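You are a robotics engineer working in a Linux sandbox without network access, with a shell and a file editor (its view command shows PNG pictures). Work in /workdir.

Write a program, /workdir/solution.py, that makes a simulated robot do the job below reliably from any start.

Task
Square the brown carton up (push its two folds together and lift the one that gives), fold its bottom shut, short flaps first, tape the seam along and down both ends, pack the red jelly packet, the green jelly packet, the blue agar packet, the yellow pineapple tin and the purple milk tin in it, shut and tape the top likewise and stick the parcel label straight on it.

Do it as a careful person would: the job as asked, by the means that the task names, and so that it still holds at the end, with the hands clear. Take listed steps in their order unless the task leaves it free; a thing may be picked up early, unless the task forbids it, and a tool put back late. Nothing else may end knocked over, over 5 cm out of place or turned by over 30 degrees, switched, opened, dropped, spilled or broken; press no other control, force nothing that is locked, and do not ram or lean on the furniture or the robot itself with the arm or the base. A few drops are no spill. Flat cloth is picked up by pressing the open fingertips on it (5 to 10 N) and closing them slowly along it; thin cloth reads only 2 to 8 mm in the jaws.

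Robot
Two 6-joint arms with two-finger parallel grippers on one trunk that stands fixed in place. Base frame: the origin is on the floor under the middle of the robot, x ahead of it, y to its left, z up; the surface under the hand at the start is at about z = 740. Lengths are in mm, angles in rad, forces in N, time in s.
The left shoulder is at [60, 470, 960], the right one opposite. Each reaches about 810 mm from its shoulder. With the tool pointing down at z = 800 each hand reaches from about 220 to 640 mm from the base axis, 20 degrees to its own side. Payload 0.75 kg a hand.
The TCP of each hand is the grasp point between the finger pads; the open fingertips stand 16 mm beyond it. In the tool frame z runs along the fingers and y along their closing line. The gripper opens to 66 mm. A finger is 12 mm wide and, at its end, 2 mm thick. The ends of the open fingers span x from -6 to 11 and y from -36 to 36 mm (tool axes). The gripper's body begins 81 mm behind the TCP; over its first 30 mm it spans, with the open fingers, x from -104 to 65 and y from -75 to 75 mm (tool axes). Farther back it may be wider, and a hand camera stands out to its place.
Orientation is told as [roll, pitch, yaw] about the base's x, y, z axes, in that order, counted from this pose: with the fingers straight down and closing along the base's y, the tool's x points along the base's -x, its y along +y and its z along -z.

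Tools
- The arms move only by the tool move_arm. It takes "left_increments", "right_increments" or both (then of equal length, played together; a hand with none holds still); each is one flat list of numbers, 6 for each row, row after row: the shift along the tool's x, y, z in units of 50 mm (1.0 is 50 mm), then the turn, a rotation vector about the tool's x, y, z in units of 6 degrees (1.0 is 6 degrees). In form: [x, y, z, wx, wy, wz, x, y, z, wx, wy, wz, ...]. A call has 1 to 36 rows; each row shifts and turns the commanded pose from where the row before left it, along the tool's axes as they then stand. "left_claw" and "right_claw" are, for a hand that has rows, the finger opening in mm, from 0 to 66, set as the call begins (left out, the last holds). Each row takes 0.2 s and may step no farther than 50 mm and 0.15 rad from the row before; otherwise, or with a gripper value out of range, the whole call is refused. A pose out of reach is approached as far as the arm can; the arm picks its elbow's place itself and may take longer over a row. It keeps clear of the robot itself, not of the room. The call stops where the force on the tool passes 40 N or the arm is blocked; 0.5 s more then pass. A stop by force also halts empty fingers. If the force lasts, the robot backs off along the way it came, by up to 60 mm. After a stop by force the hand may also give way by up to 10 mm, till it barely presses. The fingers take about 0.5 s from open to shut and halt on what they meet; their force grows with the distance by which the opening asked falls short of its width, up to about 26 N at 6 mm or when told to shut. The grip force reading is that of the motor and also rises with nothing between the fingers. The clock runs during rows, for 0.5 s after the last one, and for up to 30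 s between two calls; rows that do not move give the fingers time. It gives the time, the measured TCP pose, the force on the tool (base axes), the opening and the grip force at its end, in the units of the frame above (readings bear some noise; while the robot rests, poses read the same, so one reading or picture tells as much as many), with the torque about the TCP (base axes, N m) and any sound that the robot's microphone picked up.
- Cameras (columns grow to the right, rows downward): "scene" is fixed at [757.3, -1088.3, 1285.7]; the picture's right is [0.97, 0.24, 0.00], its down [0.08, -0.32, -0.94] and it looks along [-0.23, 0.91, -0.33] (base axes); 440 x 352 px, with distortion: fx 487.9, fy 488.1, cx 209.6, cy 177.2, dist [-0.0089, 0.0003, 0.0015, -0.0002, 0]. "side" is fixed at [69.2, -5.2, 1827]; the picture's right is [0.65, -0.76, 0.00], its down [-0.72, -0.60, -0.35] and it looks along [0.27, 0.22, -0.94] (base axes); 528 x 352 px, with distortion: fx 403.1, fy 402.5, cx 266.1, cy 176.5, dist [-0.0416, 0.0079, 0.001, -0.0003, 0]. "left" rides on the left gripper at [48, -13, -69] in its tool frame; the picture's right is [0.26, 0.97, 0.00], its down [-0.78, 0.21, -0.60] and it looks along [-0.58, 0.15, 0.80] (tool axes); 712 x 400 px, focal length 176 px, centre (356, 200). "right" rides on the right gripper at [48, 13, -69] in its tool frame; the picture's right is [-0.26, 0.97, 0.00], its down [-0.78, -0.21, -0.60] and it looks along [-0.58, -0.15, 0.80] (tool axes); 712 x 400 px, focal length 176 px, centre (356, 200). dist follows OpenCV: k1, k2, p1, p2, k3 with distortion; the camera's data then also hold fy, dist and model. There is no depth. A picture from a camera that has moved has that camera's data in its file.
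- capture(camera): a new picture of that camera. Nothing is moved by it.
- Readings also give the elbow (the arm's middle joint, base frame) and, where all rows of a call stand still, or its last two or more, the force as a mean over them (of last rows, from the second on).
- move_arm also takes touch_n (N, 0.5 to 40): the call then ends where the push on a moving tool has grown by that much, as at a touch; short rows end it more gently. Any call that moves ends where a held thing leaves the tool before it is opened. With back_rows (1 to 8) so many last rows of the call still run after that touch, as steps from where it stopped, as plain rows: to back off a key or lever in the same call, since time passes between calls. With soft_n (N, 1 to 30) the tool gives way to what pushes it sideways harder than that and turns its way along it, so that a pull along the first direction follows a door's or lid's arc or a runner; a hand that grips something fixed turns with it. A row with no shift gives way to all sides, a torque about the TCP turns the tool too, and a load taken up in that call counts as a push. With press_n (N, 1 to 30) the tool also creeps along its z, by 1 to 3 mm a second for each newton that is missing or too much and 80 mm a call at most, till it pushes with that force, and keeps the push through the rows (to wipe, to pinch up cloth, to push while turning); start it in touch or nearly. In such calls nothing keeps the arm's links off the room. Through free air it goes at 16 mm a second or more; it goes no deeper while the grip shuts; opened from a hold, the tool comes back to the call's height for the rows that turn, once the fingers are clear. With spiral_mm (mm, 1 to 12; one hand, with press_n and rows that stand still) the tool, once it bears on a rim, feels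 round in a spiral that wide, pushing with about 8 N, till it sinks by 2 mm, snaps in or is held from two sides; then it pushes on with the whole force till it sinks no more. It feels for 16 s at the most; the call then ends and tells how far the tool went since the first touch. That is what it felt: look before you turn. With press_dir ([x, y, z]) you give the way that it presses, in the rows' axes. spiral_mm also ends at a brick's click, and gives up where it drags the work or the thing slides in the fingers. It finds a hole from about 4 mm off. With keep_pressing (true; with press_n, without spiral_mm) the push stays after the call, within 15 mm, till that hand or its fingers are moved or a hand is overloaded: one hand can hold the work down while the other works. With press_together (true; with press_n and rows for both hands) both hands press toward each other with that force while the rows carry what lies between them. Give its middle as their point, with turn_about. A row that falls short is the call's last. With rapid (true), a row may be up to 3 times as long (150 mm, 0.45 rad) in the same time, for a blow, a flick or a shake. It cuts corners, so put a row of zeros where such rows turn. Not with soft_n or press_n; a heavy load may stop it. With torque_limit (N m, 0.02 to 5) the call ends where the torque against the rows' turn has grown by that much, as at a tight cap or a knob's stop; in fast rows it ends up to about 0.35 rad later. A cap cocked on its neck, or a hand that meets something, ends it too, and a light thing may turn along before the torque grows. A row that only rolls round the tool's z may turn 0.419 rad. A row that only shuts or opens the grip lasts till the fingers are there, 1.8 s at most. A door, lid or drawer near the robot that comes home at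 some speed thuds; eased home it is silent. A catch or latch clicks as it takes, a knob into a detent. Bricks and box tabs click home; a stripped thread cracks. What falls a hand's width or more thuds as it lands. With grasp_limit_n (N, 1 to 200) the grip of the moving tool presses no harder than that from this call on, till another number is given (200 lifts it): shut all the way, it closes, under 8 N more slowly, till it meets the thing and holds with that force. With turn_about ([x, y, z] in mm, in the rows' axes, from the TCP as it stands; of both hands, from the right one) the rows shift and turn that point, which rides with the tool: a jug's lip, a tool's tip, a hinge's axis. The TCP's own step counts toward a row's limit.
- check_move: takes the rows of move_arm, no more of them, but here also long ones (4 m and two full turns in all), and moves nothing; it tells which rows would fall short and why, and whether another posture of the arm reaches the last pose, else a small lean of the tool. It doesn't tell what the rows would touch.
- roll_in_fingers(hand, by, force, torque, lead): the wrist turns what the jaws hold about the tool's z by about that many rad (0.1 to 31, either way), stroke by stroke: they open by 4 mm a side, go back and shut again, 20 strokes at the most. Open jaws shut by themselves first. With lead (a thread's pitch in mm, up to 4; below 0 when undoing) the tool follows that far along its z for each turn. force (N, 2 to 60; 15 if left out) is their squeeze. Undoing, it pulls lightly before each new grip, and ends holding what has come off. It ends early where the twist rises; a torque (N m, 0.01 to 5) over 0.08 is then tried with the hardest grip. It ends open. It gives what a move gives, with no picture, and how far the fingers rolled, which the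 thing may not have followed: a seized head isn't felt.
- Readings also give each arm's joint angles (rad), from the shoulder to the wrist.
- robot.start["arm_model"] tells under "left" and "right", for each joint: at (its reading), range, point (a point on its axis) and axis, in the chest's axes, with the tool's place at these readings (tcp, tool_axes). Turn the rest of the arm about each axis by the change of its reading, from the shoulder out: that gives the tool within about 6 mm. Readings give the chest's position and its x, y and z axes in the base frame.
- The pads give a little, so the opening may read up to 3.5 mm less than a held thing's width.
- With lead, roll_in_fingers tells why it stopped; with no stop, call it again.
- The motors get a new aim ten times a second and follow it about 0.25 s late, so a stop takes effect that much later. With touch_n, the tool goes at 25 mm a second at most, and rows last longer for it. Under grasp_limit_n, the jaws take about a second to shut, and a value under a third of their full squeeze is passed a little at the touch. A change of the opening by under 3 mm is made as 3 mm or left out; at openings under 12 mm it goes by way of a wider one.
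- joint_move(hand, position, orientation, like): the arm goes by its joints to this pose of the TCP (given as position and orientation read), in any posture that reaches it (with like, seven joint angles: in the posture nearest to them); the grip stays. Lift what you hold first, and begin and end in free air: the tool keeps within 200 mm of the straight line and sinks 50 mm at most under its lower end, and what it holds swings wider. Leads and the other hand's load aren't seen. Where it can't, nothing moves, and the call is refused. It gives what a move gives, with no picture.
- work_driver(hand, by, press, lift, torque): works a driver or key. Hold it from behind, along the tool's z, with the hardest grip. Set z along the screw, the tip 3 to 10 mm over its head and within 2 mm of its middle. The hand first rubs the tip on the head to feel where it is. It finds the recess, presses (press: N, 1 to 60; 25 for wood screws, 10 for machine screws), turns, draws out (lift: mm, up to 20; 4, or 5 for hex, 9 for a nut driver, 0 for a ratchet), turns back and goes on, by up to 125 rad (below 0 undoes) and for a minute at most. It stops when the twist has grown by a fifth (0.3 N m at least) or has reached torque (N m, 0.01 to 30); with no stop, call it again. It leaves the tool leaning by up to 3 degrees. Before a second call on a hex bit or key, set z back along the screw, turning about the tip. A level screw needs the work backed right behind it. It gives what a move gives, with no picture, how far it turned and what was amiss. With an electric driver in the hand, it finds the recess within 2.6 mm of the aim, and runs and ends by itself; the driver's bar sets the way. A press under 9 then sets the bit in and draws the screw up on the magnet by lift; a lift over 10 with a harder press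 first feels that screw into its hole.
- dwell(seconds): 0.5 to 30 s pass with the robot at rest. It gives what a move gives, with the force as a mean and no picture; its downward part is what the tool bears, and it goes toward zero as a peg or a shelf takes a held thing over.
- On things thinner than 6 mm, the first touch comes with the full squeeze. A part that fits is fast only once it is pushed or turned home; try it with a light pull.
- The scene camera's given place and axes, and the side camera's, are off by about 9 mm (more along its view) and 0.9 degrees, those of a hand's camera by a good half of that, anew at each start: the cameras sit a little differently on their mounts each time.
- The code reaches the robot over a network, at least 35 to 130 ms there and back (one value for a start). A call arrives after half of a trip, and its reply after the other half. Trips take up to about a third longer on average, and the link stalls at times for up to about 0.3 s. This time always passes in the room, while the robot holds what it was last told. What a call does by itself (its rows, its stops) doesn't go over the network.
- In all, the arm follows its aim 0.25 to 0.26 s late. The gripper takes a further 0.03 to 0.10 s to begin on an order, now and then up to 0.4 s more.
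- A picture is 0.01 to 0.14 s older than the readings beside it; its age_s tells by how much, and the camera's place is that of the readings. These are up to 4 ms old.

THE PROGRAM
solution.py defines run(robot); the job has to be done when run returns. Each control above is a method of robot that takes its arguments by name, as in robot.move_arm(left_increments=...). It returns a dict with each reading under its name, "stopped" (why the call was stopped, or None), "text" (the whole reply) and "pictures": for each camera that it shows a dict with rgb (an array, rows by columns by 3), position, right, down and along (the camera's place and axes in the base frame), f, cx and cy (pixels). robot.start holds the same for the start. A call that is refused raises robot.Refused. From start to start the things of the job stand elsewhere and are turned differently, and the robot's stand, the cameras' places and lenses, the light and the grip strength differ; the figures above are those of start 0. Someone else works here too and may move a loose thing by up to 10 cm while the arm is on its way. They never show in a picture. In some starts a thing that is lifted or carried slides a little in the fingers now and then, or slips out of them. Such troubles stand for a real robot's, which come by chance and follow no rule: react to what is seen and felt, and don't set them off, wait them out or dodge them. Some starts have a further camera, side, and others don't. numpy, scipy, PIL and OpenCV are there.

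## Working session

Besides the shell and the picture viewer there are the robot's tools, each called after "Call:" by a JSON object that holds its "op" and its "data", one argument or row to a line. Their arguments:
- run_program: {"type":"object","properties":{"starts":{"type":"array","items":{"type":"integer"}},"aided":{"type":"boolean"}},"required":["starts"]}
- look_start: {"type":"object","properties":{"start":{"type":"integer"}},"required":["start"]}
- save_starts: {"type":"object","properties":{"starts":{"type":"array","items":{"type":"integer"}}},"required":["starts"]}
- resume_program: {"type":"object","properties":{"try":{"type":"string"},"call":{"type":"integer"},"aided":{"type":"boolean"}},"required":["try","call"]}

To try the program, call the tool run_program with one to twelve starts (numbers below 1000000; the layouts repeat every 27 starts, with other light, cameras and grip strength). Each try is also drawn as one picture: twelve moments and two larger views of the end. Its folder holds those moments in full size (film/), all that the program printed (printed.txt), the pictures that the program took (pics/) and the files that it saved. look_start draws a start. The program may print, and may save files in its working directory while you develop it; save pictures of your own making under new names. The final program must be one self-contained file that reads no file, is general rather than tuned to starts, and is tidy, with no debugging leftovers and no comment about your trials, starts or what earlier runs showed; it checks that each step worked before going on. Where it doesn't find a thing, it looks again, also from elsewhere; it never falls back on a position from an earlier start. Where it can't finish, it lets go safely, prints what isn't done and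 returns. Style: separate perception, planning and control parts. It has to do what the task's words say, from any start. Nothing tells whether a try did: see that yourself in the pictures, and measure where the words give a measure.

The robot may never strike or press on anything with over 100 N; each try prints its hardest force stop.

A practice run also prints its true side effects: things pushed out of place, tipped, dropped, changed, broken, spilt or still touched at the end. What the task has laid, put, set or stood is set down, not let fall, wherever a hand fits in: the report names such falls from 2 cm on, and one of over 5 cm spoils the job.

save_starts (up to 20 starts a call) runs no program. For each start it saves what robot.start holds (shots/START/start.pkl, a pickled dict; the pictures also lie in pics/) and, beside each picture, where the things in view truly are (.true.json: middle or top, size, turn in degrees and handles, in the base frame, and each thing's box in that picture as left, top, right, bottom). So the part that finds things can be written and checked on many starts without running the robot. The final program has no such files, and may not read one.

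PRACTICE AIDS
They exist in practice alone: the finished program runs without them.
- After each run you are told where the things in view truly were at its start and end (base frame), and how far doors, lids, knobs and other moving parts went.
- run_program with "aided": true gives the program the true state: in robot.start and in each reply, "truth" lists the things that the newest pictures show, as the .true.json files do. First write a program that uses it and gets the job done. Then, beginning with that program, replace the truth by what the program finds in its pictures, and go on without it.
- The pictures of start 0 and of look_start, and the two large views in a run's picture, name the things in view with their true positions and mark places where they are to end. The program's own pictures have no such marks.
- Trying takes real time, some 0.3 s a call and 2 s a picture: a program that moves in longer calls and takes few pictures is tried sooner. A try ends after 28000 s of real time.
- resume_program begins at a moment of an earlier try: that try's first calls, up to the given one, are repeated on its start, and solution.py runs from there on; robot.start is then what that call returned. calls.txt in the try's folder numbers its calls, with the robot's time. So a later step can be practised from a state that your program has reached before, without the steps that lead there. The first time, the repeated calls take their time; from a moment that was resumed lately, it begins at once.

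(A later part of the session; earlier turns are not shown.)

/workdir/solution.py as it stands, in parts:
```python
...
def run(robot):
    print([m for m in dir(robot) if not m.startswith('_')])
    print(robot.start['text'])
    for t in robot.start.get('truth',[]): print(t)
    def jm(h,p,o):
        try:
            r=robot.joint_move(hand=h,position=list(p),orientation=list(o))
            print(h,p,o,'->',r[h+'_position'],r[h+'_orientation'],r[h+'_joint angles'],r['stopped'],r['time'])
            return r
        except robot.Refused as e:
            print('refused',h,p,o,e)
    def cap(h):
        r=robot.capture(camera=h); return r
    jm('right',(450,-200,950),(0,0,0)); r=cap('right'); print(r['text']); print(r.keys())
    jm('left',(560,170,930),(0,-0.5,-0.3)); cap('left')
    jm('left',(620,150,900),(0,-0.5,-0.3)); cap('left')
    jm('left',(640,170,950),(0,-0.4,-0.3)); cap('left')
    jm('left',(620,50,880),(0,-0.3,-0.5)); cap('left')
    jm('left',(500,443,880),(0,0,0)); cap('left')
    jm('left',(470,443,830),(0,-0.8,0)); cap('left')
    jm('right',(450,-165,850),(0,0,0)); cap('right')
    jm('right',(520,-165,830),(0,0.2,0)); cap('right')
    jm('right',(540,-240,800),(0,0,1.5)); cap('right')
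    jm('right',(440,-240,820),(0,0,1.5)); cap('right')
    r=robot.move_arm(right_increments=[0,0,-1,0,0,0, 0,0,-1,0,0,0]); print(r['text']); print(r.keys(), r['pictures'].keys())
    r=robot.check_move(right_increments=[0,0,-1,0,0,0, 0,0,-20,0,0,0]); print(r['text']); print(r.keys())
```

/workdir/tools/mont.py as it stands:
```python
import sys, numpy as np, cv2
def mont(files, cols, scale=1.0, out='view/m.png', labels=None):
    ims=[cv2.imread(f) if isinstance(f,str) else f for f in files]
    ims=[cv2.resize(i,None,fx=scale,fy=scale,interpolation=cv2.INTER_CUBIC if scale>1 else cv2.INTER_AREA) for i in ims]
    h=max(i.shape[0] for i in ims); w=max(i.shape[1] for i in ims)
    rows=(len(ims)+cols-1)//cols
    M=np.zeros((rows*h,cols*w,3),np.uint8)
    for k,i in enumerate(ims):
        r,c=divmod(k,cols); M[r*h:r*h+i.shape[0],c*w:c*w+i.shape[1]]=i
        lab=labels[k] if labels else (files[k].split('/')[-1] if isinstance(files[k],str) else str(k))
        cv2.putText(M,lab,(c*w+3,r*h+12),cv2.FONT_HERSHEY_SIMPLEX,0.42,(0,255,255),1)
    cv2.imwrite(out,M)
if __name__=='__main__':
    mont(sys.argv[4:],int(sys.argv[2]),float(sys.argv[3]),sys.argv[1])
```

Call:
{"op": "run_program", "data": {
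  "starts": [0],
  "aided": true
}}

```text
start 0: the program ran to its end; ended at 18 s after 24 calls; force stops 0; side effects: pc gun was pushed out of place; picture: runs/003_start0/film.png
truly, at the start (base frame, mm): red jelly packet middle [320.0, 434.0, 755.0], turned -92.0 degrees; brown carton inside top [425.0, 193.0, 818.0], turned -98.0 degrees; green jelly packet middle [415.0, 393.0, 755.0], turned -104.0 degrees; blue agar packet middle [442.0, 517.0, 752.0], turned -71.0 degrees; yellow pineapple tin middle [337.0, 554.0, 758.0], turned -89.0 degrees; purple milk tin middle [399.0, -297.0, 757.0], turned -102.0 degrees; parcel label middle [558.0, 443.0, 815.0], turned -109.0 degrees; brown carton back bottom flap middle [360.0, 51.0, 751.0], turned to 0.0 degrees (shut 90.0, open 0.0); brown carton right bottom flap middle [360.0, 21.0, 744.0], turned to -0.0 degrees (shut 90.0, open 0.0); brown carton back wall middle [443.0, 39.0, 751.0], turned to 178.0 degrees (shut 90.0, open 0.0); brown carton back top flap middle [526.0, 28.0, 751.0], turned to 0.0 degrees (shut 90.0, open 0.0); red tape gun middle [460.0, -165.0, 769.0], turned 10.0 degrees; brown carton front bottom flap middle [381.0, 200.0, 742.0], turned to 0.0 degrees (shut 90.0, open 0.0); brown carton left bottom flap middle [389.0, 229.0, 748.0], turned to 0.0 degrees (shut 90.0, open 0.0); brown carton left wall middle [468.0, 218.0, 748.0], turned to 2.0 degrees (shut 90.0, open 0.0); brown carton front top flap middle [547.0, 176.0, 742.0], turned to 0.0 degrees (shut 90.0, open 0.0)
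truly, at the end (base frame, mm): brown carton middle [464.0, 188.0, 742.0], turned -98.0 degrees; red jelly packet middle [320.0, 434.0, 755.0], turned -92.0 degrees; brown carton inside top [425.0, 193.0, 818.0], turned -98.0 degrees; green jelly packet middle [415.0, 393.0, 755.0], turned -104.0 degrees; blue agar packet middle [442.0, 517.0, 752.0], turned -71.0 degrees; yellow pineapple tin middle [337.0, 554.0, 758.0], turned -89.0 degrees; purple milk tin middle [390.0, -329.0, 757.0], turned -72.0 degrees; parcel label middle [558.0, 443.0, 815.0], turned -109.0 degrees; label feeder middle [583.0, 435.0, 777.0], turned -109.0 degrees; red tape gun middle [364.0, -267.0, 769.0], turned 9.0 degrees; brown carton left wall middle [468.0, 218.0, 748.0], turned to 2.0 degrees (shut 90.0, open 0.0); brown carton left bottom flap middle [389.0, 229.0, 748.0], turned to 0.0 degrees (shut 90.0, open 0.0); brown carton left top flap middle [548.0, 207.0, 748.0], turned to 0.0 degrees (shut 90.0, open 0.0); brown carton front bottom flap middle [381.0, 200.0, 742.0], turned to 0.0 degrees (shut 90.0, open 0.0); brown carton front top flap middle [547.0, 176.0, 742.0], turned to 0.0 degrees (shut 90.0, open 0.0); brown carton right wall middle [439.0, 9.0, 744.0], turned to 2.0 degrees (shut 90.0, open 0.0)
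truly, parts that move: brown carton back bottom flap turns from 90 (shut) to 0 (open) degrees: 0 at the start, 0 to 0 on the way, 0 at the end; brown carton right bottom flap turns from 90 (shut) to 0 (open) degrees: -0 at the start, -0 to -0 on the way, -0 at the end; brown carton back wall turns from 90 (shut) to 0 (open) degrees: 178 at the start, 178 to 178 on the way, 178 at the end; brown carton back top flap turns from 90 (shut) to 0 (open) degrees: 0 at the start, 0 to 0 on the way, 0 at the end; brown carton front bottom flap turns from 90 (shut) to 0 (open) degrees: 0 at the start, 0 to 0 on the way, 0 at the end; brown carton left bottom flap turns from 90 (shut) to 0 (open) degrees: 0 at the start, 0 to 0 on the way, 0 at the end; brown carton left wall turns from 90 (shut) to 0 (open) degrees: 2 at the start, 2 to 2 on the way, 2 at the end; brown carton front top flap turns from 90 (shut) to 0 (open) degrees: 0 at the start, 0 to 0 on the way, 0 at the end
8, 942.7] [0.005, -0.395, -0.297] [0.503, 0.97, 0.0, 0.442, -0.086, 1.344, 0.209] None 6.2
refused left (620, 50, 880) (0, -0.3, -0.5) it found no way there; nothing moved
left (500, 443, 880) (0, 0, 0) -> [497.4, 442.6, 867.2] [0.002, 0.033, -0.002] [0.063, 0.433, 0.0, 1.625, 0.0, 1.117, 0.059] None 8.6
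left (470, 443, 830) (0, -0.8, 0) -> [467.4, 444.3, 820.4] [0.002, -0.775, -0.002] [0.096, 0.272, 0.0, 2.417, 0.211, -0.326, -0.134] None 11.0
right (450, -165, 850) (0, 0, 0) -> [447.9, -165.8, 847.8] [-0.006, 0.009, 0.005] [0.665, 0.614, 0.0, 1.381, 0.002, 1.157, 0.658] None 12.1
right (520, -165, 830) (0, 0.2, 0) -> [516.6, -167.1, 821.7] [-0.011, 0.216, -0.002] [0.548, 1.037, 0.0, 0.684, 0.103, 1.611, 0.543] None 13.7
right (540, -240, 800) (0, 0, 1.5) -> [535.0, -214.0, 813.9] [-0.01, -0.035, 1.492] [0.485, 0.799, 0.0, 1.159, 0.024, 1.159, -1.018] None 15.7
right (440, -240, 820) (0, 0, 1.5) -> [441.4, -241.5, 813.3] [0.008, 0.003, 1.496] [0.539, 0.531, 0.0, 1.665, 0.003, 0.956, -0.96] None 17.1
time: 18.2
left_position: [466.4, 443.9, 820.6]
left_orientation: [0.002, -0.775, -0.002]
left_force: [4.8, -0.5, -4.8]
left_wrist_torque: [-0.06, 0.08, 0.02]
left_finger_gap: 66.0
left_finger_force: 0.1
left_joint angles: [0.096, 0.269, 0.0, 2.421, 0.211, -0.328, -0.133]
left_elbow: [197.2, 457.0, 1233.2]
right_position: [436.3, -243.6, 902.3]
right_orientation: [0.03, 0.018, 1.497]
right_force: [0.7, 0.2, -4.6]
right_wrist_torque: [0.13, -0.13, -0.03]
right_finger_gap: 66.0
right_finger_force: 0.0
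right_joint angles: [0.541, 0.387, 0.0, 1.571, 0.002, 1.218, -0.958]
right_elbow: [203.8, -383.1, 1215.1]
right joints allow a turn about the tool's z of: [4.014, -2.094]
chest position: [-0.1, 0.0, 960.0]
chest axes: [[1.0, 0.0, 0.0], [0.0, 1.0, 0.0], [0.0, 0.0, 1.0]]
dict_keys(['stopped', 'text', 'time', 'left_position', 'left_orientation', 'left_force', 'left_wrist_torque', 'left_finger_gap', 'left_finger_force', 'left_joint angles', 'left_elbow', 'right_position', 'right_orientation', 'right_force', 'right_wrist_torque', 'right_finger_gap', 'right_finger_force', 'right_joint angles', 'right_elbow', "right joints allow a turn about the tool's z of", 'chest position', 'chest axes', 'truth', 'pictures']) dict_keys([])
right hand would fall short: row 2 (row 2: joint 5 at its end (1 is at the shoulder); short by 801.0 mm and 0.0 rad; no clear posture reaches the last pose from here)
dict_keys(['stopped', 'text', 'right hand would fall short', 'truth', 'pictures'])
```

```bash
cd /workdir; ls runs/003_start0 runs/003_start0/*; cat runs/003_start0/calls.txt; head -c 6000 runs/003_start0/printed.txt
```

```text
runs/003_start0/calls.txt
runs/003_start0/film.png
runs/003_start0/printed.txt
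runs/003_start0/solution.py

runs/003_start0:
calls.txt
film
film.png
pics
printed.txt
solution.py

runs/003_start0/film:
00_0s.png
01_0s.png
02_6s.png
03_6s.png
04_6s.png
05_12s.png
06_12s.png
07_17s.png
08_17s.png
09_17s.png
10_18s.png
11_18s.png

runs/003_start0/pics:
000_left.json
000_left.png
000_right.json
000_right.png
000_scene.json
000_scene.png
000_side.json
000_side.png
002_right.json
002_right.png
004_left.json
004_left.png
006_left.json
006_left.png
009_left.json
009_left.png
011_left.json
011_left.png
013_left.json
013_left.png
015_left.json
015_left.png
018_right.json
018_right.png
020_right.json
020_right.png
022_right.json
022_right.png
025_right.json
025_right.png
1 1.8 s joint_move
2 1.8 s capture
3 3.5 s joint_move
4 3.6 s capture
5 4.8 s joint_move
6 4.9 s capture
7 6.2 s joint_move
8 6.3 s capture
9 6.4 s capture
10 8.6 s joint_move
11 8.6 s capture
12 11.0 s joint_move
13 11.1 s capture
14 12.1 s joint_move
15 12.1 s capture
16 13.7 s joint_move
17 13.8 s capture
18 15.7 s joint_move
19 15.8 s capture
20 17.1 s joint_move
21 17.2 s capture
22 18.2 s move_arm
23 18.3 s check_move
['Refused', 'start']
time: 0.0
left_position: [322.1, 455.4, 1047.9]
left_orientation: [0.002, 0.014, -0.002]
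left_force: [0.2, 0.9, 1.0]
left_wrist_torque: [-0.01, -0.04, -0.01]
left_finger_gap: 66.0
left_finger_force: 0.1
left_joint angles: [0.056, -0.309, 0.0, 1.934, -0.002, 1.531, 0.054]
left_elbow: [26.1, 471.9, 1263.8]
right_position: [352.5, 5.2, 973.4]
right_orientation: [-0.016, 0.011, 0.005]
right_force: [0.0, 1.0, 0.4]
right_wrist_torque: [0.01, 0.03, 0.0]
right_finger_gap: 66.0
right_finger_force: 0.0
right_joint angles: [1.019, 0.887, 0.0, 0.45, 0.002, 1.826, 1.014]
right_elbow: [202.0, -239.7, 1104.1]
chest position: [-0.1, 0.0, 960.0]
chest axes: [[1.0, 0.0, 0.0], [0.0, 1.0, 0.0], [0.0, 0.0, 1.0]]
{'name': 'red jelly packet', 'centre': [320.0, 434.0, 755.0], 'size': [75.0, 50.0, 30.0], 'yaw': -92.0, 'tilt': 0, 'foot_top_z': [740.0, 770.0]}
{'name': 'brown carton inside', 'top': [425.0, 193.0, 818.0], 'size': [198.0, 138.0], 'yaw': -98.0}
{'name': 'green jelly packet', 'centre': [415.0, 393.0, 755.0], 'size': [75.0, 50.0, 30.0], 'yaw': -104.0, 'tilt': 0, 'foot_top_z': [740.0, 770.0]}
{'name': 'blue agar packet', 'centre': [442.0, 517.0, 752.0], 'size': [70.0, 42.0, 24.0], 'yaw': -71.0, 'tilt': 0, 'foot_top_z': [740.0, 764.0]}
{'name': 'yellow pineapple tin', 'centre': [337.0, 554.0, 758.0], 'size': [52.0, 52.0, 36.0], 'yaw': -89.0, 'tilt': 0, 'foot_top_z': [740.0, 776.0]}
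{'name': 'purple milk tin', 'centre': [399.0, -297.0, 757.0], 'size': [48.0, 48.0, 34.0], 'yaw': -102.0, 'tilt': 0, 'foot_top_z': [740.0, 774.0]}
{'name': 'parcel label', 'centre': [558.0, 443.0, 815.0], 'size': [76.0, 114.0, 0.0], 'yaw': -109.0, 'tilt': 0, 'foot_top_z': [814.0, 816.0]}
{'name': 'brown carton back bottom flap', 'centre': [360.0, 51.0, 751.0], 'handles': [[326.0, 22.0, 751.0]], 'moves': 'turns', 'axis': [-0.14, -0.99, 0.0], 'pivot': [398.0, 46.0, 751.0], 'now': 0.0, 'shut_open': [90.0, 0.0]}
{'name': 'brown carton right bottom flap', 'centre': [360.0, 21.0, 744.0], 'handles': [[334.0, 49.0, 744.0]], 'moves': 'turns', 'axis': [0.14, 0.99, -0.03], 'pivot': [398.0, 15.0, 744.0], 'now': -0.0, 'shut_open': [90.0, 0.0]}
{'name': 'brown carton back wall', 'centre': [443.0, 39.0, 751.0], 'moves': 'turns', 'axis': [-0.99, 0.14, 0.0], 'pivot': [429.0, -65.0, 749.0], 'now': 178.0, 'shut_open': [90.0, 0.0]}
{'name': 'brown carton back top flap', 'centre': [526.0, 28.0, 751.0], 'handles': [[556.0, 24.0, 751.0]], 'moves': 'turns', 'axis': [0.14, 0.99, 0.0], 'pivot': [488.0, 33.0, 751.0], 'now': 0.0, 'shut_open': [90.0, 0.0]}
{'name': 'red tape gun', 'centre': [460.0, -165.0, 769.0], 'size': [307.0, 125.0, 58.0], 'yaw': 10.0, 'tilt': 0, 'foot_top_z': [740.0, 798.0], 'handles': [[371.0, -198.0, 769.0]]}
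{'name': 'brown carton front bottom flap', 'centre': [381.0, 200.0, 742.0], 'handles': [[356.0, 237.0, 742.0]], 'moves': 'turns', 'axis': [0.14, 0.99, 0.0], 'pivot': [419.0, 194.0, 742.0], 'now': 0.0, 'shut_open': [90.0, 0.0]}
{'name': 'brown carton left bottom flap', 'centre': [389.0, 229.0, 748.0], 'handles': [[356.0, 209.0, 749.0]], 'moves': 'turns', 'axis': [-0.14, -0.99, 0.03], 'pivot': [427.0, 223.0, 748.0], 'now': 0.0, 'shut_open': [90.0, 0.0]}
{'name': 'brown carton left wall', 'centre': [468.0, 218.0, 748.0], 'moves': 'turns', 'axis': [-0.99, 0.14, 0.0], 'pivot': [458.0, 143.0, 749.0], 'now': 2.0, 'shut_open': [90.0, 0.0]}
{'name': 'brown carton front top flap', 'centre': [547.0, 176.0, 742.0], 'handles': [[577.0, 172.0, 742.0]], 'moves': 'turns', 'axis': [-0.14, -0.99, 0.0], 'pivot': [509.0, 181.0, 742.0], 'now': 0.0, 'shut_open': [90.0, 0.0]}
right (450, -200, 950) (0, 0, 0) -> [448.8, -200.5, 934.4] [-0.023, 0.033, 0.0] [0.606, 0.469, 0.0, 1.325, 0.0, 1.389, 0.604] None 1.8
taken
dict_keys(['stopped', 'text', 'taken', 'truth', 'pictures'])
left (560, 170, 930) (0, -0.5, -0.3) -> [553.9, 172.0, 919.7] [0.012, -0.471, -0.304] [0.592, 0.534, 0.0, 1.342, -0.192, 0.824, 0.389] None 3.5
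left (620, 150, 900) (0, -0.5, -0.3) -> [615.9, 152.2, 888.0] [0.009, -0.478, -0.3] [0.559, 0.805, 0.0, 0.967, -0.159, 0.915, 0.328] None 4.8
left (640, 170, 950) (0, -0.4, -0.3) -> [639.6, 169.8, 942.7] [0.005, -0.395, -0.297] [0.503, 0.97, 0.0, 0.442, -0.086, 1.344, 0.209] None 6.2
refused left (620, 50, 880) (0, -0.3, -0.5) it found no way there; nothing moved
left (500, 443, 880) (0, 0, 0) -> [497.4, 442.6, 867.2] [0.002, 0.033, -0.002] [0.063, 0.433, 0.0, 1.625, 0.0, 1.117, 0.059] None 8.6
left (470, 443, 830) (0, -0.8, 0) -> [467.4, 444.3, 820.4] [0.002, -0.775, -0.002] [0.096, 0.272, 0.0, 2.417, 0.211, -0.326, -0.134] None 11.0
right (450, -165, 850) (0, 0, 0) -> [447.9, -165.8, 847.8] [-0.006, 0.009, 0.005] [0.665, 0.614, 0.0, 1.381, 0.002, 1.157, 0.658] None 12.1
right (520, -165, 830) (0, 0.2, 0) -> [516.6, -167.1, 821.7] [-0.011, 0.216, -0.002] [0.548, 1.037, 0.0, 0.684, 0.103, 1.611, 0.543] None 13.7
right (540, -240, 800) (0, 0, 1.5) -> [535.0, -214.0, 813.9] [-0.01, -0.035, 1.492] [0.485, 0.799, 0.0, 1.159, 0.024, 1.159, -1.018] None 15.7
right (440, -240, 820) (0, 0, 1.5) -> [441.4, -241.5, 813.3] [0.008, 0.003, 1.496] [0.539, 0.531, 0.0, 1.665, 0.003, 0.956, -0.96] None 17.1
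time: 18.2
left_position: [466.4, 443.9, 820.6]
left_orientation: [0.002, -0.775, -0.002]
left_force: [4.8, -0.5, -4.8]
left_wrist_torque: [-0.06, 0.08, 0.02]
left_finger_gap: 66.0
left_finger_force: 0.1
left_joint angles: [0.096, 0.269, 0.0, 2.421, 0.211, -0.328, -0.133]
left_elbow: [197.2, 457.0, 1233.2]
right_position: [436.3, -243.6, 902.3]
right_orientation: [0.03, 0.018, 1.497]
right_force: [0.7, 0.2, -4.6]
right_wrist_torque: [0.13, -0.13, -0.03]
right_finger_gap: 66.0
right_finger_force: 0.0
right_joint angles: [0.541, 0.387, 0.0, 1.571, 0.002, 1.218, -0.958]
right_elbow: [203.8, -383.1, 1215.1]
right joints allow a turn about the tool's z of: [4.014, -2.094]
chest position: [-0.1, 0.0, 960.0]
chest axes: [[1.0, 0.0, 0.0], [0.0, 1.0, 0.0], [0.0, 0.0, 1.0]]
dict_keys(['stopped', 'text', 'time', 'left_position', 'left_orientat
```

View /workdir/runs/003_start0/film.png

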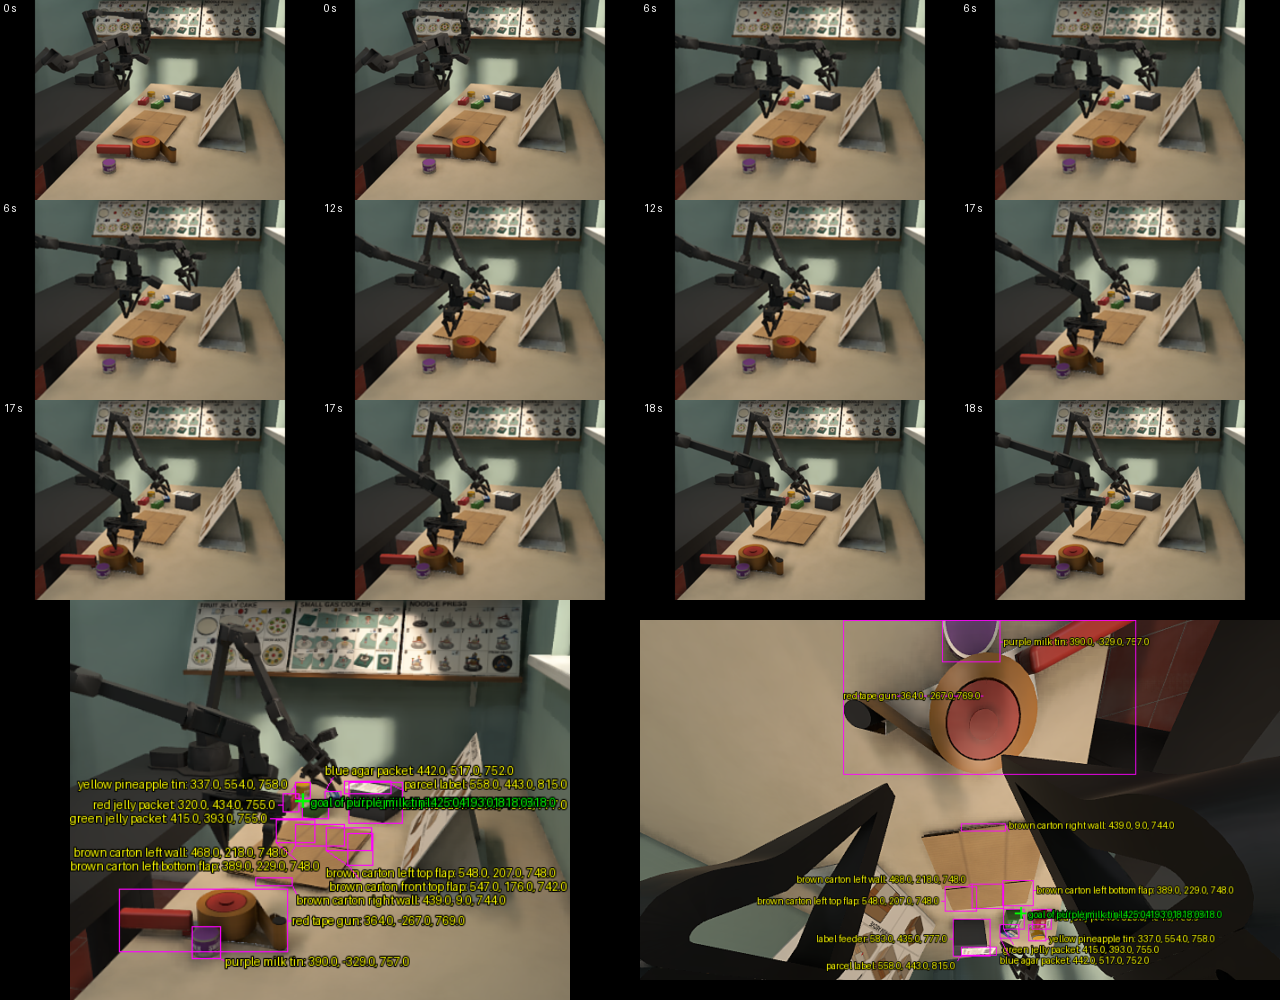

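```bash
cd /workdir; python3 -c "
import sys,cv2; sys.path.insert(0,'tools')
from mont import mont
d='runs/003_start0/pics/'
def L(n): return cv2.rotate(cv2.imread(d+n+'.png'),cv2.ROTATE_180)
n=['004_left','006_left','009_left','011_left']
mont([L(k) for k in n],2,1.3,'view/a.png',n)
n=['013_left','015_left','002_right','018_right','020_right','022_right']
mont([L(k) for k in n],2,1.2,'view/b.png',n)
"
```

```text
(no output)
```

View /workdir/view/a.png

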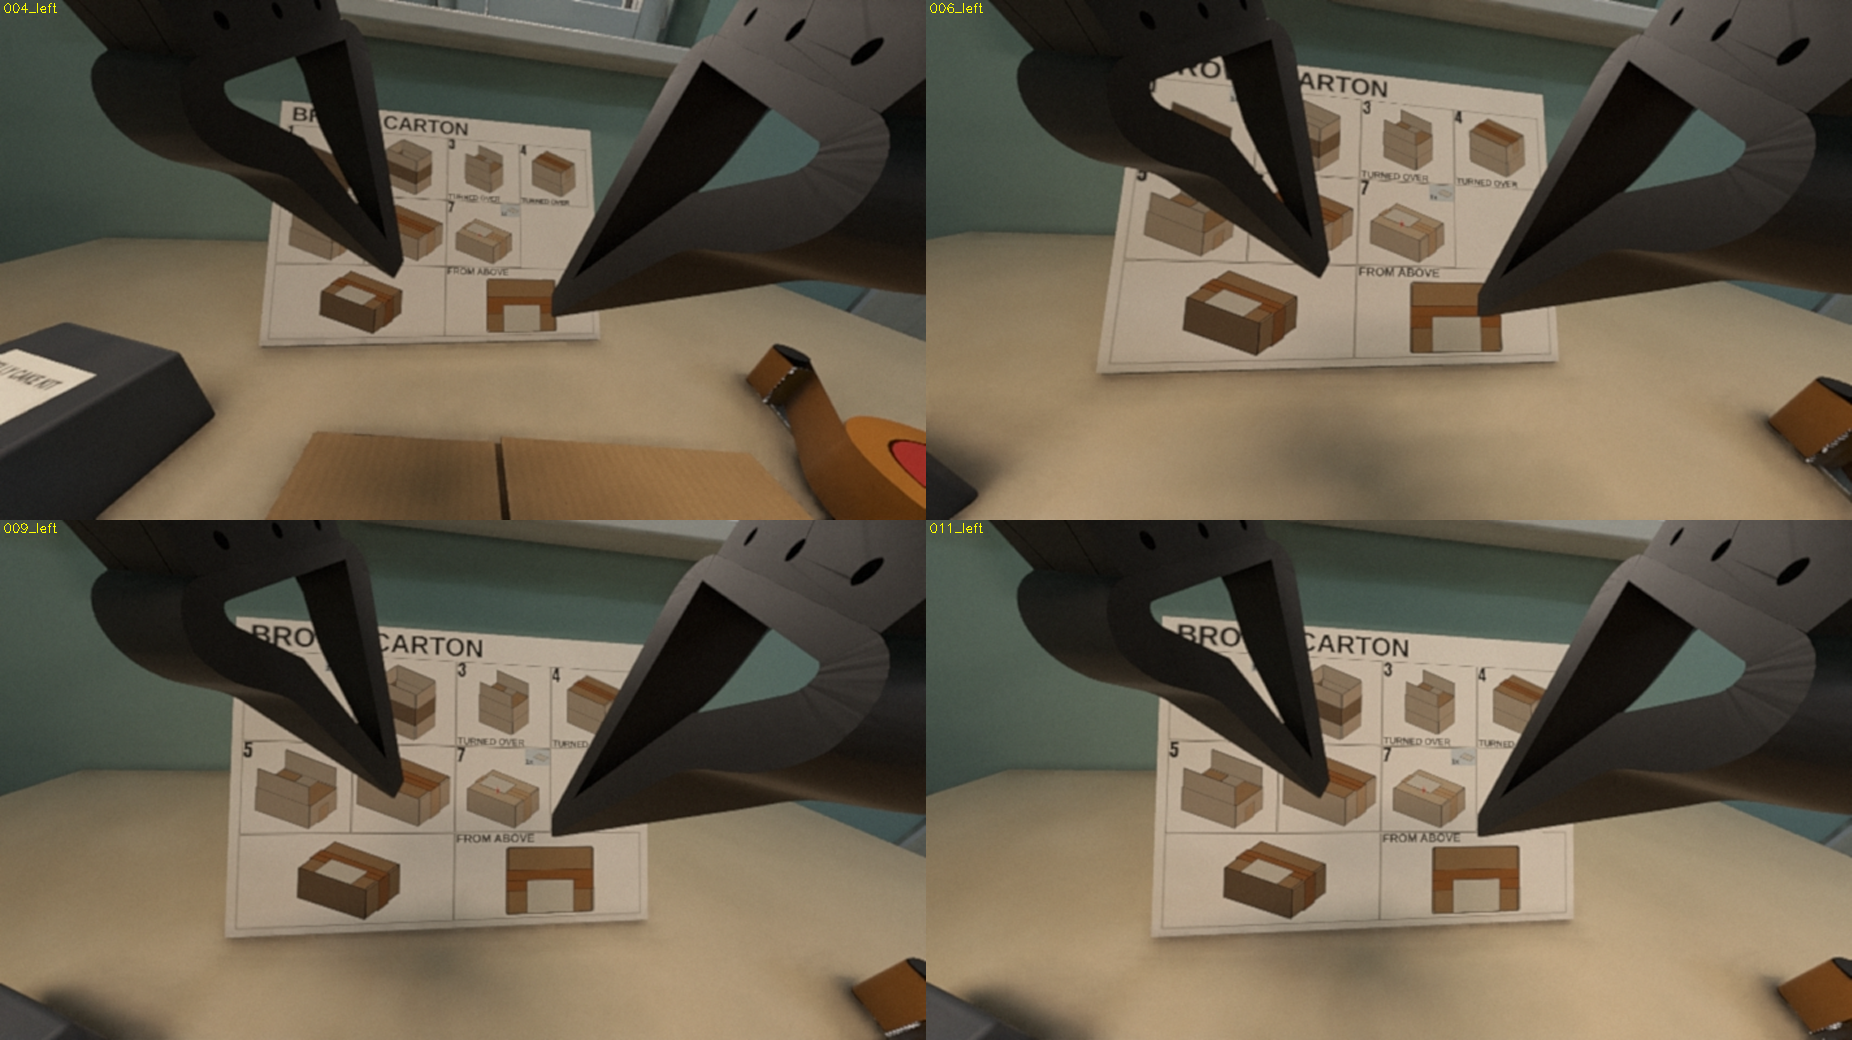

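View /workdir/view/b.png

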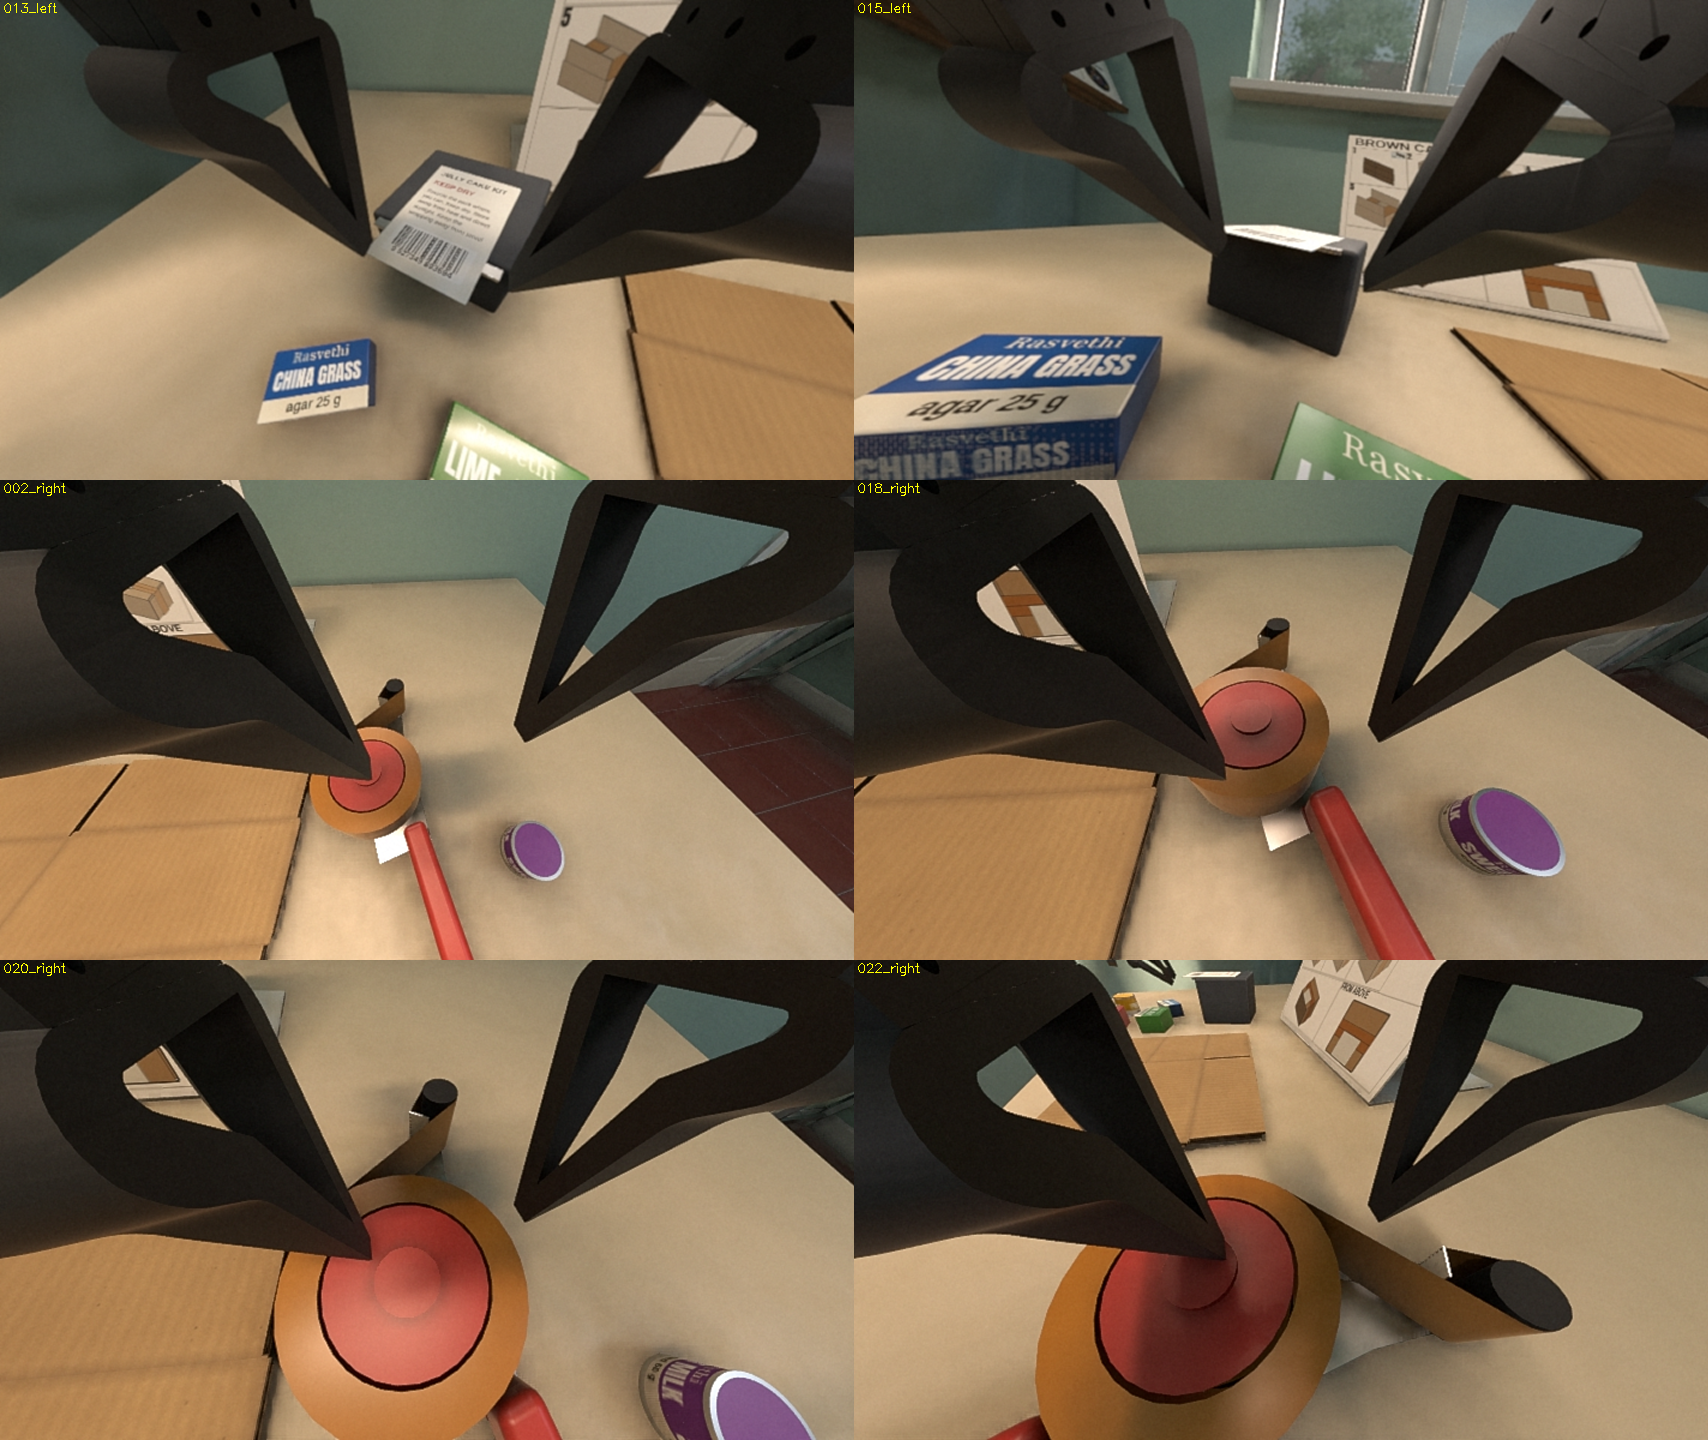

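```bash
cd /workdir; mkdir -p src exp; cat > src/lab.py <<'EOF'
import numpy as np, time, json, os, pickle
from scipy.spatial.transform import Rotation as Rot
np.set_printoptions(precision=1,suppress=True,linewidth=200)
R0=np.diag([-1.,1,-1]); D=np.pi/180
A=np.array
def unit(v): v=np.asarray(v,float); return v/np.linalg.norm(v)
def rv(v): return Rot.from_rotvec(np.asarray(v,float)).as_matrix()
def lg(R): return Rot.from_matrix(R).as_rotvec()
def Rz(a): return rv([0,0,a])
def from_rpy(o): return Rot.from_euler('xyz',o).as_matrix()@R0
def rpy(R): return Rot.from_matrix(R@R0.T).as_euler('xyz').tolist()
def frame(z,y=None,x=None):
    z=unit(z)
    if y is not None: y=unit(A(y,float)-z*np.dot(y,z)); x=np.cross(y,z)
    else: x=unit(A(x,float)-z*np.dot(x,z)); y=np.cross(z,x)
    return np.stack([x,y,z],1)
def aim(az,tilt,roll=0):
    """tool leaning tilt deg from straight down toward azimuth az, rolled about its z"""
    return Rz(az*D)@rv([0,-tilt*D,0])@R0@Rz(roll*D)
class Lab:
    def __init__(s,robot,cmd=None):
        s.r=robot; s.last=robot.start; s.n=0
        s.cmd={h:s.pose(h) for h in ('left','right')} if cmd is None else cmd
        s.truth={t['name']:t for t in robot.start.get('truth',[])}
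    def pose(s,h): return A(s.last[h+'_position'],float),from_rpy(s.last[h+'_orientation'])
    def show(s,tag,hs):
        r=s.last
        for h in hs:
            p,R=s.pose(h); c,C=s.cmd[h]
            print(f"#{s.n} {tag} t={r['time']} {h[0]} p={p} e={p-c} er={lg(R@C.T)/D} F={A(r[h+'_force'])} g={r[h+'_finger_gap']}/{r[h+'_finger_force']} q={np.round(np.delete(r[h+'_joint angles'],2),2).tolist()}", r['stopped'] or '', r.get('sound','') )
    def rows(s,h,way,step,turn):
        p,R=s.cmd[h]; out=[]
        for q,Q in way:
            q=A(q,float); w=lg(R.T@Q)
            n=max(1,int(np.ceil(max(np.linalg.norm(q-p)/step,np.linalg.norm(w)/turn)-1e-6)))
            out.append((q,Q,n)); p,R=q,Q
        return out
    def move(s,left=None,right=None,step=25,turn=0.1,tag='',hold=0,**kw):
        ways={h:w for h,w in (('left',left),('right',right)) if w is not None}
        ways={h:([w] if isinstance(w,tuple) else list(w)) for h,w in ways.items()}
        m=max(len(w) for w in ways.values())
        ways={h:w+[w[-1]]*(m-len(w)) for h,w in ways.items()}
        seg={h:s.rows(h,w,step,turn) for h,w in ways.items()}
        P={h:[] for h in ways}
        for h in ways:
            p,R=s.cmd[h]
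            for i in range(m):
                n=max(seg[g][i][2] for g in ways); q,Q,_=seg[h][i]; w=lg(R.T@Q)
                for k in range(1,n+1): P[h].append((p+(q-p)*k/n,R@rv(w*k/n)))
                p,R=q,Q
            P[h]+=[P[h][-1]]*hold
        N=len(next(iter(P.values())))
        for a in range(0,N,36):
            args=dict(kw)
            for h in ways:
                p,R=s.cmd[h]; inc=[]
                for q,Q in P[h][a:a+36]:
                    inc+=list(R.T@(q-p)/50)+list(lg(R.T@Q)/(6*D)); p,R=q,Q
                args[h+'_increments']=[float(x) for x in inc]; s.cmd[h]=(p,R)
            s.last=s.r.move_arm(**args); s.n+=1
            if s.last['stopped']:
                s.show(tag,ways)
                for h in ways: s.cmd[h]=s.pose(h)
                s.log(); return s.last
        s.show(tag,ways); s.log(); return s.last
    def log(s):
        with open('state.pkl','ab') as f: pickle.dump((s.n,s.cmd,{k:v for k,v in s.last.items() if k not in('pictures','truth')}),f)
    def jm(s,h,p,R,like=None,tag='jm'):
        kw={} if like is None else {'like':[float(x) for x in like]}
        try: s.last=s.r.joint_move(hand=h,position=[float(x) for x in p],orientation=rpy(R),**kw)
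        except s.r.Refused as e: print('refused',h,p,e); return None
        s.n+=1; s.cmd[h]=(A(p,float),R); s.show(tag,[h]); s.log(); return s.last
    def claw(s,h,g,n=4,**kw): return s.move(**{h:s.cmd[h],h+'_claw':g},hold=n-1,tag='claw',**kw)
    def cap(s,c):
        r=s.r.capture(camera=c); s.n+=1
        s.seen={t['name']:t for t in r.get('truth',[])}; s.truth.update(s.seen); s.log()
        return r['pictures'][c]
    def angles(s):
        print('   ',{n.replace('brown carton ',''):t['now'] for n,t in sorted(s.seen.items()) if 'now' in t},[(n,t['centre'],t['yaw'],t['tilt']) for n,t in s.seen.items() if n in('brown carton','red tape gun')])
EOF
cat > tools/mk.sh <<'EOF'
#!/bin/bash
cd /workdir; cat "$@" > solution.py; python3 -m py_compile solution.py
EOF
chmod +x tools/mk.sh
cat > exp/e1.py <<'EOF'
def run(robot):
    print(os.getcwd(), os.path.exists('/workdir/src/lab.py'))
    L=Lab(robot)
    L.jm('right',(420,-200,950),aim(0,0))
    for i in range(3): L.move(right=L.cmd['right'],tag='zero')
    for d in ([0,0,5],[0,0,5],[0,0,5],[0,0,5],[0,0,-5],[0,0,-5],[0,0,-5],[0,0,-5],[5,0,0],[5,0,0],[-5,0,0],[-5,0,0],[0,5,0],[0,5,0],[0,-5,0],[0,-5,0]):
        L.move(right=(L.cmd['right'][0]+d,L.cmd['right'][1]),tag=str(d))
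    L.move(right=((520,-300,900),aim(0,20)))
    L.move(right=((560,-230,830),aim(60,20))); L.cap('right')
    L.move(right=((620,-165,825),aim(10,0))); L.cap('right')
    L.move(right=((640,-135,825),aim(10,-15))); L.cap('right')
    L.move(right=((640,-135,850),aim(-60,0)));
    L.move(right=((610,-130,825),aim(-80,0))); L.cap('right')
    L.move(right=((480,-165,940),aim(10,0))); L.cap('right')
    L.move(right=((400,-165,840),aim(10,0))); L.cap('right')
    L.move(right=((400,-260,840),aim(30,0))); 
    L.move(right=((450,-260,830),aim(80,20))); L.cap('right')
    L.move(right=((400,-260,950),aim(30,0))); 
    L.move(left=((560,300,950),aim(-20,30)))
    L.move(left=((680,150,900),aim(-15,55))); L.cap('left')
    L.move(left=((700,130,940),aim(-15,55))); L.cap('left')
    L.move(left=((690,50,900),aim(-20,60))); L.cap('left')
    L.move(left=((665,50,830),aim(-20,60))); L.cap('left')
    L.move(left=((560,300,950),aim(-20,30)))
    L.move(left=((470,470,830),aim(-19,60))); L.cap('left')
    L.move(left=((530,455,845),aim(-19,20))); L.cap('left')
EOF
tools/mk.sh src/lab.py exp/e1.py
```

```text
(no output)
```

Call:
{"op": "run_program", "data": {
  "starts": [0],
  "aided": true
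}}

```text
start 0: the program ran to its end; ended at 59 s after 52 calls; force stops 1, the hardest at 45 N; side effects: none; picture: runs/004_start0/film.png
truly, at the start (base frame, mm): red jelly packet middle [320.0, 434.0, 755.0], turned -92.0 degrees; brown carton inside top [425.0, 193.0, 818.0], turned -98.0 degrees; green jelly packet middle [415.0, 393.0, 755.0], turned -104.0 degrees; blue agar packet middle [442.0, 517.0, 752.0], turned -71.0 degrees; yellow pineapple tin middle [337.0, 554.0, 758.0], turned -89.0 degrees; purple milk tin middle [399.0, -297.0, 757.0], turned -102.0 degrees; parcel label middle [558.0, 443.0, 815.0], turned -109.0 degrees; brown carton back bottom flap middle [360.0, 51.0, 751.0], turned to 0.0 degrees (shut 90.0, open 0.0); brown carton right bottom flap middle [360.0, 21.0, 744.0], turned to -0.0 degrees (shut 90.0, open 0.0); brown carton back wall middle [443.0, 39.0, 751.0], turned to 178.0 degrees (shut 90.0, open 0.0); brown carton back top flap middle [526.0, 28.0, 751.0], turned to 0.0 degrees (shut 90.0, open 0.0); red tape gun middle [460.0, -165.0, 769.0], turned 10.0 degrees; brown carton front bottom flap middle [381.0, 200.0, 742.0], turned to 0.0 degrees (shut 90.0, open 0.0); brown carton left bottom flap middle [389.0, 229.0, 748.0], turned to 0.0 degrees (shut 90.0, open 0.0); brown carton left wall middle [468.0, 218.0, 748.0], turned to 2.0 degrees (shut 90.0, open 0.0); brown carton front top flap middle [547.0, 176.0, 742.0], turned to 0.0 degrees (shut 90.0, open 0.0)
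truly, at the end (base frame, mm): brown carton middle [464.0, 188.0, 742.0], turned -98.0 degrees; red jelly packet middle [320.0, 434.0, 755.0], turned -92.0 degrees; brown carton inside top [425.0, 193.0, 818.0], turned -98.0 degrees; green jelly packet middle [415.0, 393.0, 755.0], turned -104.0 degrees; blue agar packet middle [442.0, 517.0, 752.0], turned -71.0 degrees; yellow pineapple tin middle [337.0, 554.0, 758.0], turned -89.0 degrees; purple milk tin middle [407.0, -290.0, 757.0], turned -101.0 degrees; parcel label middle [558.0, 443.0, 815.0], turned -109.0 degrees; label feeder middle [583.0, 435.0, 777.0], turned -109.0 degrees; red tape gun middle [453.0, -165.0, 769.0], turned 6.0 degrees; brown carton left wall middle [468.0, 218.0, 748.0], turned to 2.0 degrees (shut 90.0, open 0.0); brown carton left top flap middle [548.0, 207.0, 748.0], turned to 0.0 degrees (shut 90.0, open 0.0); brown carton left bottom flap middle [389.0, 229.0, 748.0], turned to 0.0 degrees (shut 90.0, open 0.0); brown carton front top flap middle [547.0, 176.0, 742.0], turned to 0.0 degrees (shut 90.0, open 0.0); brown carton front bottom flap middle [381.0, 200.0, 742.0], turned to 0.0 degrees (shut 90.0, open 0.0); brown carton right bottom flap middle [360.0, 21.0, 744.0], turned to -0.0 degrees (shut 90.0, open 0.0)
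truly, parts that move: brown carton back bottom flap turns from 90 (shut) to 0 (open) degrees: 0 at the start, 0 to 0 on the way, 0 at the end; brown carton right bottom flap turns from 90 (shut) to 0 (open) degrees: -0 at the start, -0 to -0 on the way, -0 at the end; brown carton back wall turns from 90 (shut) to 0 (open) degrees: 178 at the start, 178 to 178 on the way, 178 at the end; brown carton back top flap turns from 90 (shut) to 0 (open) degrees: 0 at the start, 0 to 0 on the way, 0 at the end; brown carton front bottom flap turns from 90 (shut) to 0 (open) degrees: 0 at the start, 0 to 0 on the way, 0 at the end; brown carton left bottom flap turns from 90 (shut) to 0 (open) degrees: 0 at the start, 0 to 0 on the way, 0 at the end; brown carton left wall turns from 90 (shut) to 0 (open) degrees: 2 at the start, 2 to 2 on the way, 2 at the end; brown carton front top flap turns from 90 (shut) to 0 (open) degrees: 0 at the start, 0 to 0 on the way, 0 at the end
=[-36.  -45.9  -1.4] er=[  6.9 -18.   11.4] F=[0.7 0.7 3. ] g=66.0/0.0 q=[0.48, 1.2, 0.34, 0.02, 1.53, 0.1]  
#28  t=27.7 r p=[ 592.2 -187.3  825.2] e=[-47.8 -52.3 -24.8] er=[  6.1 -15.9  11.3] F=[12.7  6.5 -3.6] g=66.0/0.0 q=[0.49, 0.83, 1.08, -0.01, 0.93, 1.34]  
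#29  t=29.1 r p=[ 571.4 -184.5  798.8] e=[-38.6 -54.5 -26.2] er=[  5.9 -16.3  11.4] F=[11.6  6.4 -2. ] g=66.0/0.1 q=[0.52, 0.81, 1.23, -0.03, 0.8, 1.73]  
#31  t=33.0 r p=[ 425.5 -256.   870.3] e=[-54.5 -91.  -69.7] er=[  6.2 -16.9  11.1] F=[ 6.9  4.7 -3.2] g=66.0/0.0 q=[0.54, 0.22, 2.0, -0.05, 0.62, 0.21]  
#33  t=35.1 r p=[ 402.3 -247.7  793.7] e=[  2.3 -82.7 -46.3] er=[  7.9 -21.7  11.9] F=[ 0.4 -0.5  0.9] g=66.0/0.0 q=[0.61, 0.35, 2.18, -0.27, 0.22, 0.47] stopped in row 6 (right hand): the force on the tool passed its limit at 45 N (the readings are from after the stop); the commanded pose is now the measured one 
#35  t=36.7 r p=[ 397.8 -261.   839.8] e=[-2.2 -1.  -0.2] er=[ 0.2  0.1 -0.9] F=[-5.4 -3.4  0.8] g=66.0/0.0 q=[0.55, 0.35, 1.87, 0.0, 0.92, 0.04]  
#36  t=39.3 r p=[ 447.9 -260.8  829.6] e=[-2.1 -0.8 -0.4] er=[-0.1  0.3 -0.8] F=[-7.1 -2.2  1.8] g=66.0/0.1 q=[0.36, 0.41, 1.87, 0.45, 0.74, -1.33]  
#38  t=42.0 r p=[ 399.5 -263.1  939.9] e=[ -0.5  -3.1 -10.1] er=[-0.2  1.2 -0.5] F=[ 0.5 -0.2 -5.3] g=66.0/0.0 q=[0.54, 0.21, 1.71, 0.01, 1.25, 0.03]  
#39  t=45.1 l p=[554.9 303.1 948.3] e=[-5.1  3.1 -1.7] er=[0.4 1.  0.3] F=[-8.2  2.5 -0.8] g=66.0/0.0 q=[0.32, 0.3, 1.63, 0.01, 0.7, -0.03]  
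#40  t=47.3 l p=[677.9 152.9 896.5] e=[-2.1  2.9 -3.5] er=[0.6 0.7 0.2] F=[-9.2  6.4  2.6] g=66.0/0.0 q=[0.54, 0.81, 1.14, -0.73, 0.35, 0.86]  
#42  t=48.3 l p=[700.9 132.5 937.7] e=[ 0.9  2.5 -2.3] er=[0.6 0.1 0.2] F=[-13.    8.3   0.4] g=66.0/0.0 q=[0.55, 0.89, 0.84, -0.49, 0.53, 0.6]  
#44  t=49.8 l p=[689.8  49.2 895.3] e=[-0.2 -0.8 -4.7] er=[ 1.   0.6 -0. ] F=[-11.6  11.7   2.6] g=66.0/0.0 q=[0.66, 1.12, 0.59, -0.59, 0.5, 0.69]  
#46  t=51.0 l p=[670.1  51.1 832.6] e=[5.1 1.1 2.6] er=[-0.  -0.1  0.5] F=[ 1.  -1.1  1.9] g=66.0/0.0 q=[0.68, 1.11, 0.83, -1.04, 0.34, 1.19]  
#48  t=54.0 l p=[561.9 299.3 941. ] e=[ 1.9 -0.7 -9. ] er=[0.4 0.7 0.3] F=[ 9.9 -3.6 -0.8] g=66.0/0.2 q=[0.32, 0.33, 1.61, 0.01, 0.69, -0.03]  
#49  t=56.9 l p=[475.3 470.4 835.8] e=[5.3 0.4 5.8] er=[-0.1 -0.5  0.1] F=[2.8 0.4 2.6] g=66.0/0.0 q=[-0.22, 0.36, 2.46, 2.44, 0.79, -2.91]  
#51  t=59.0 l p=[528.7 455.6 846.1] e=[-1.3  0.6  1.1] er=[-0.4 -0.1  0.2] F=[-7.5 -0.7  0.8] g=66.0/0.2 q=[-0.02, 0.38, 1.85, 0.22, 0.6, -0.52]
```

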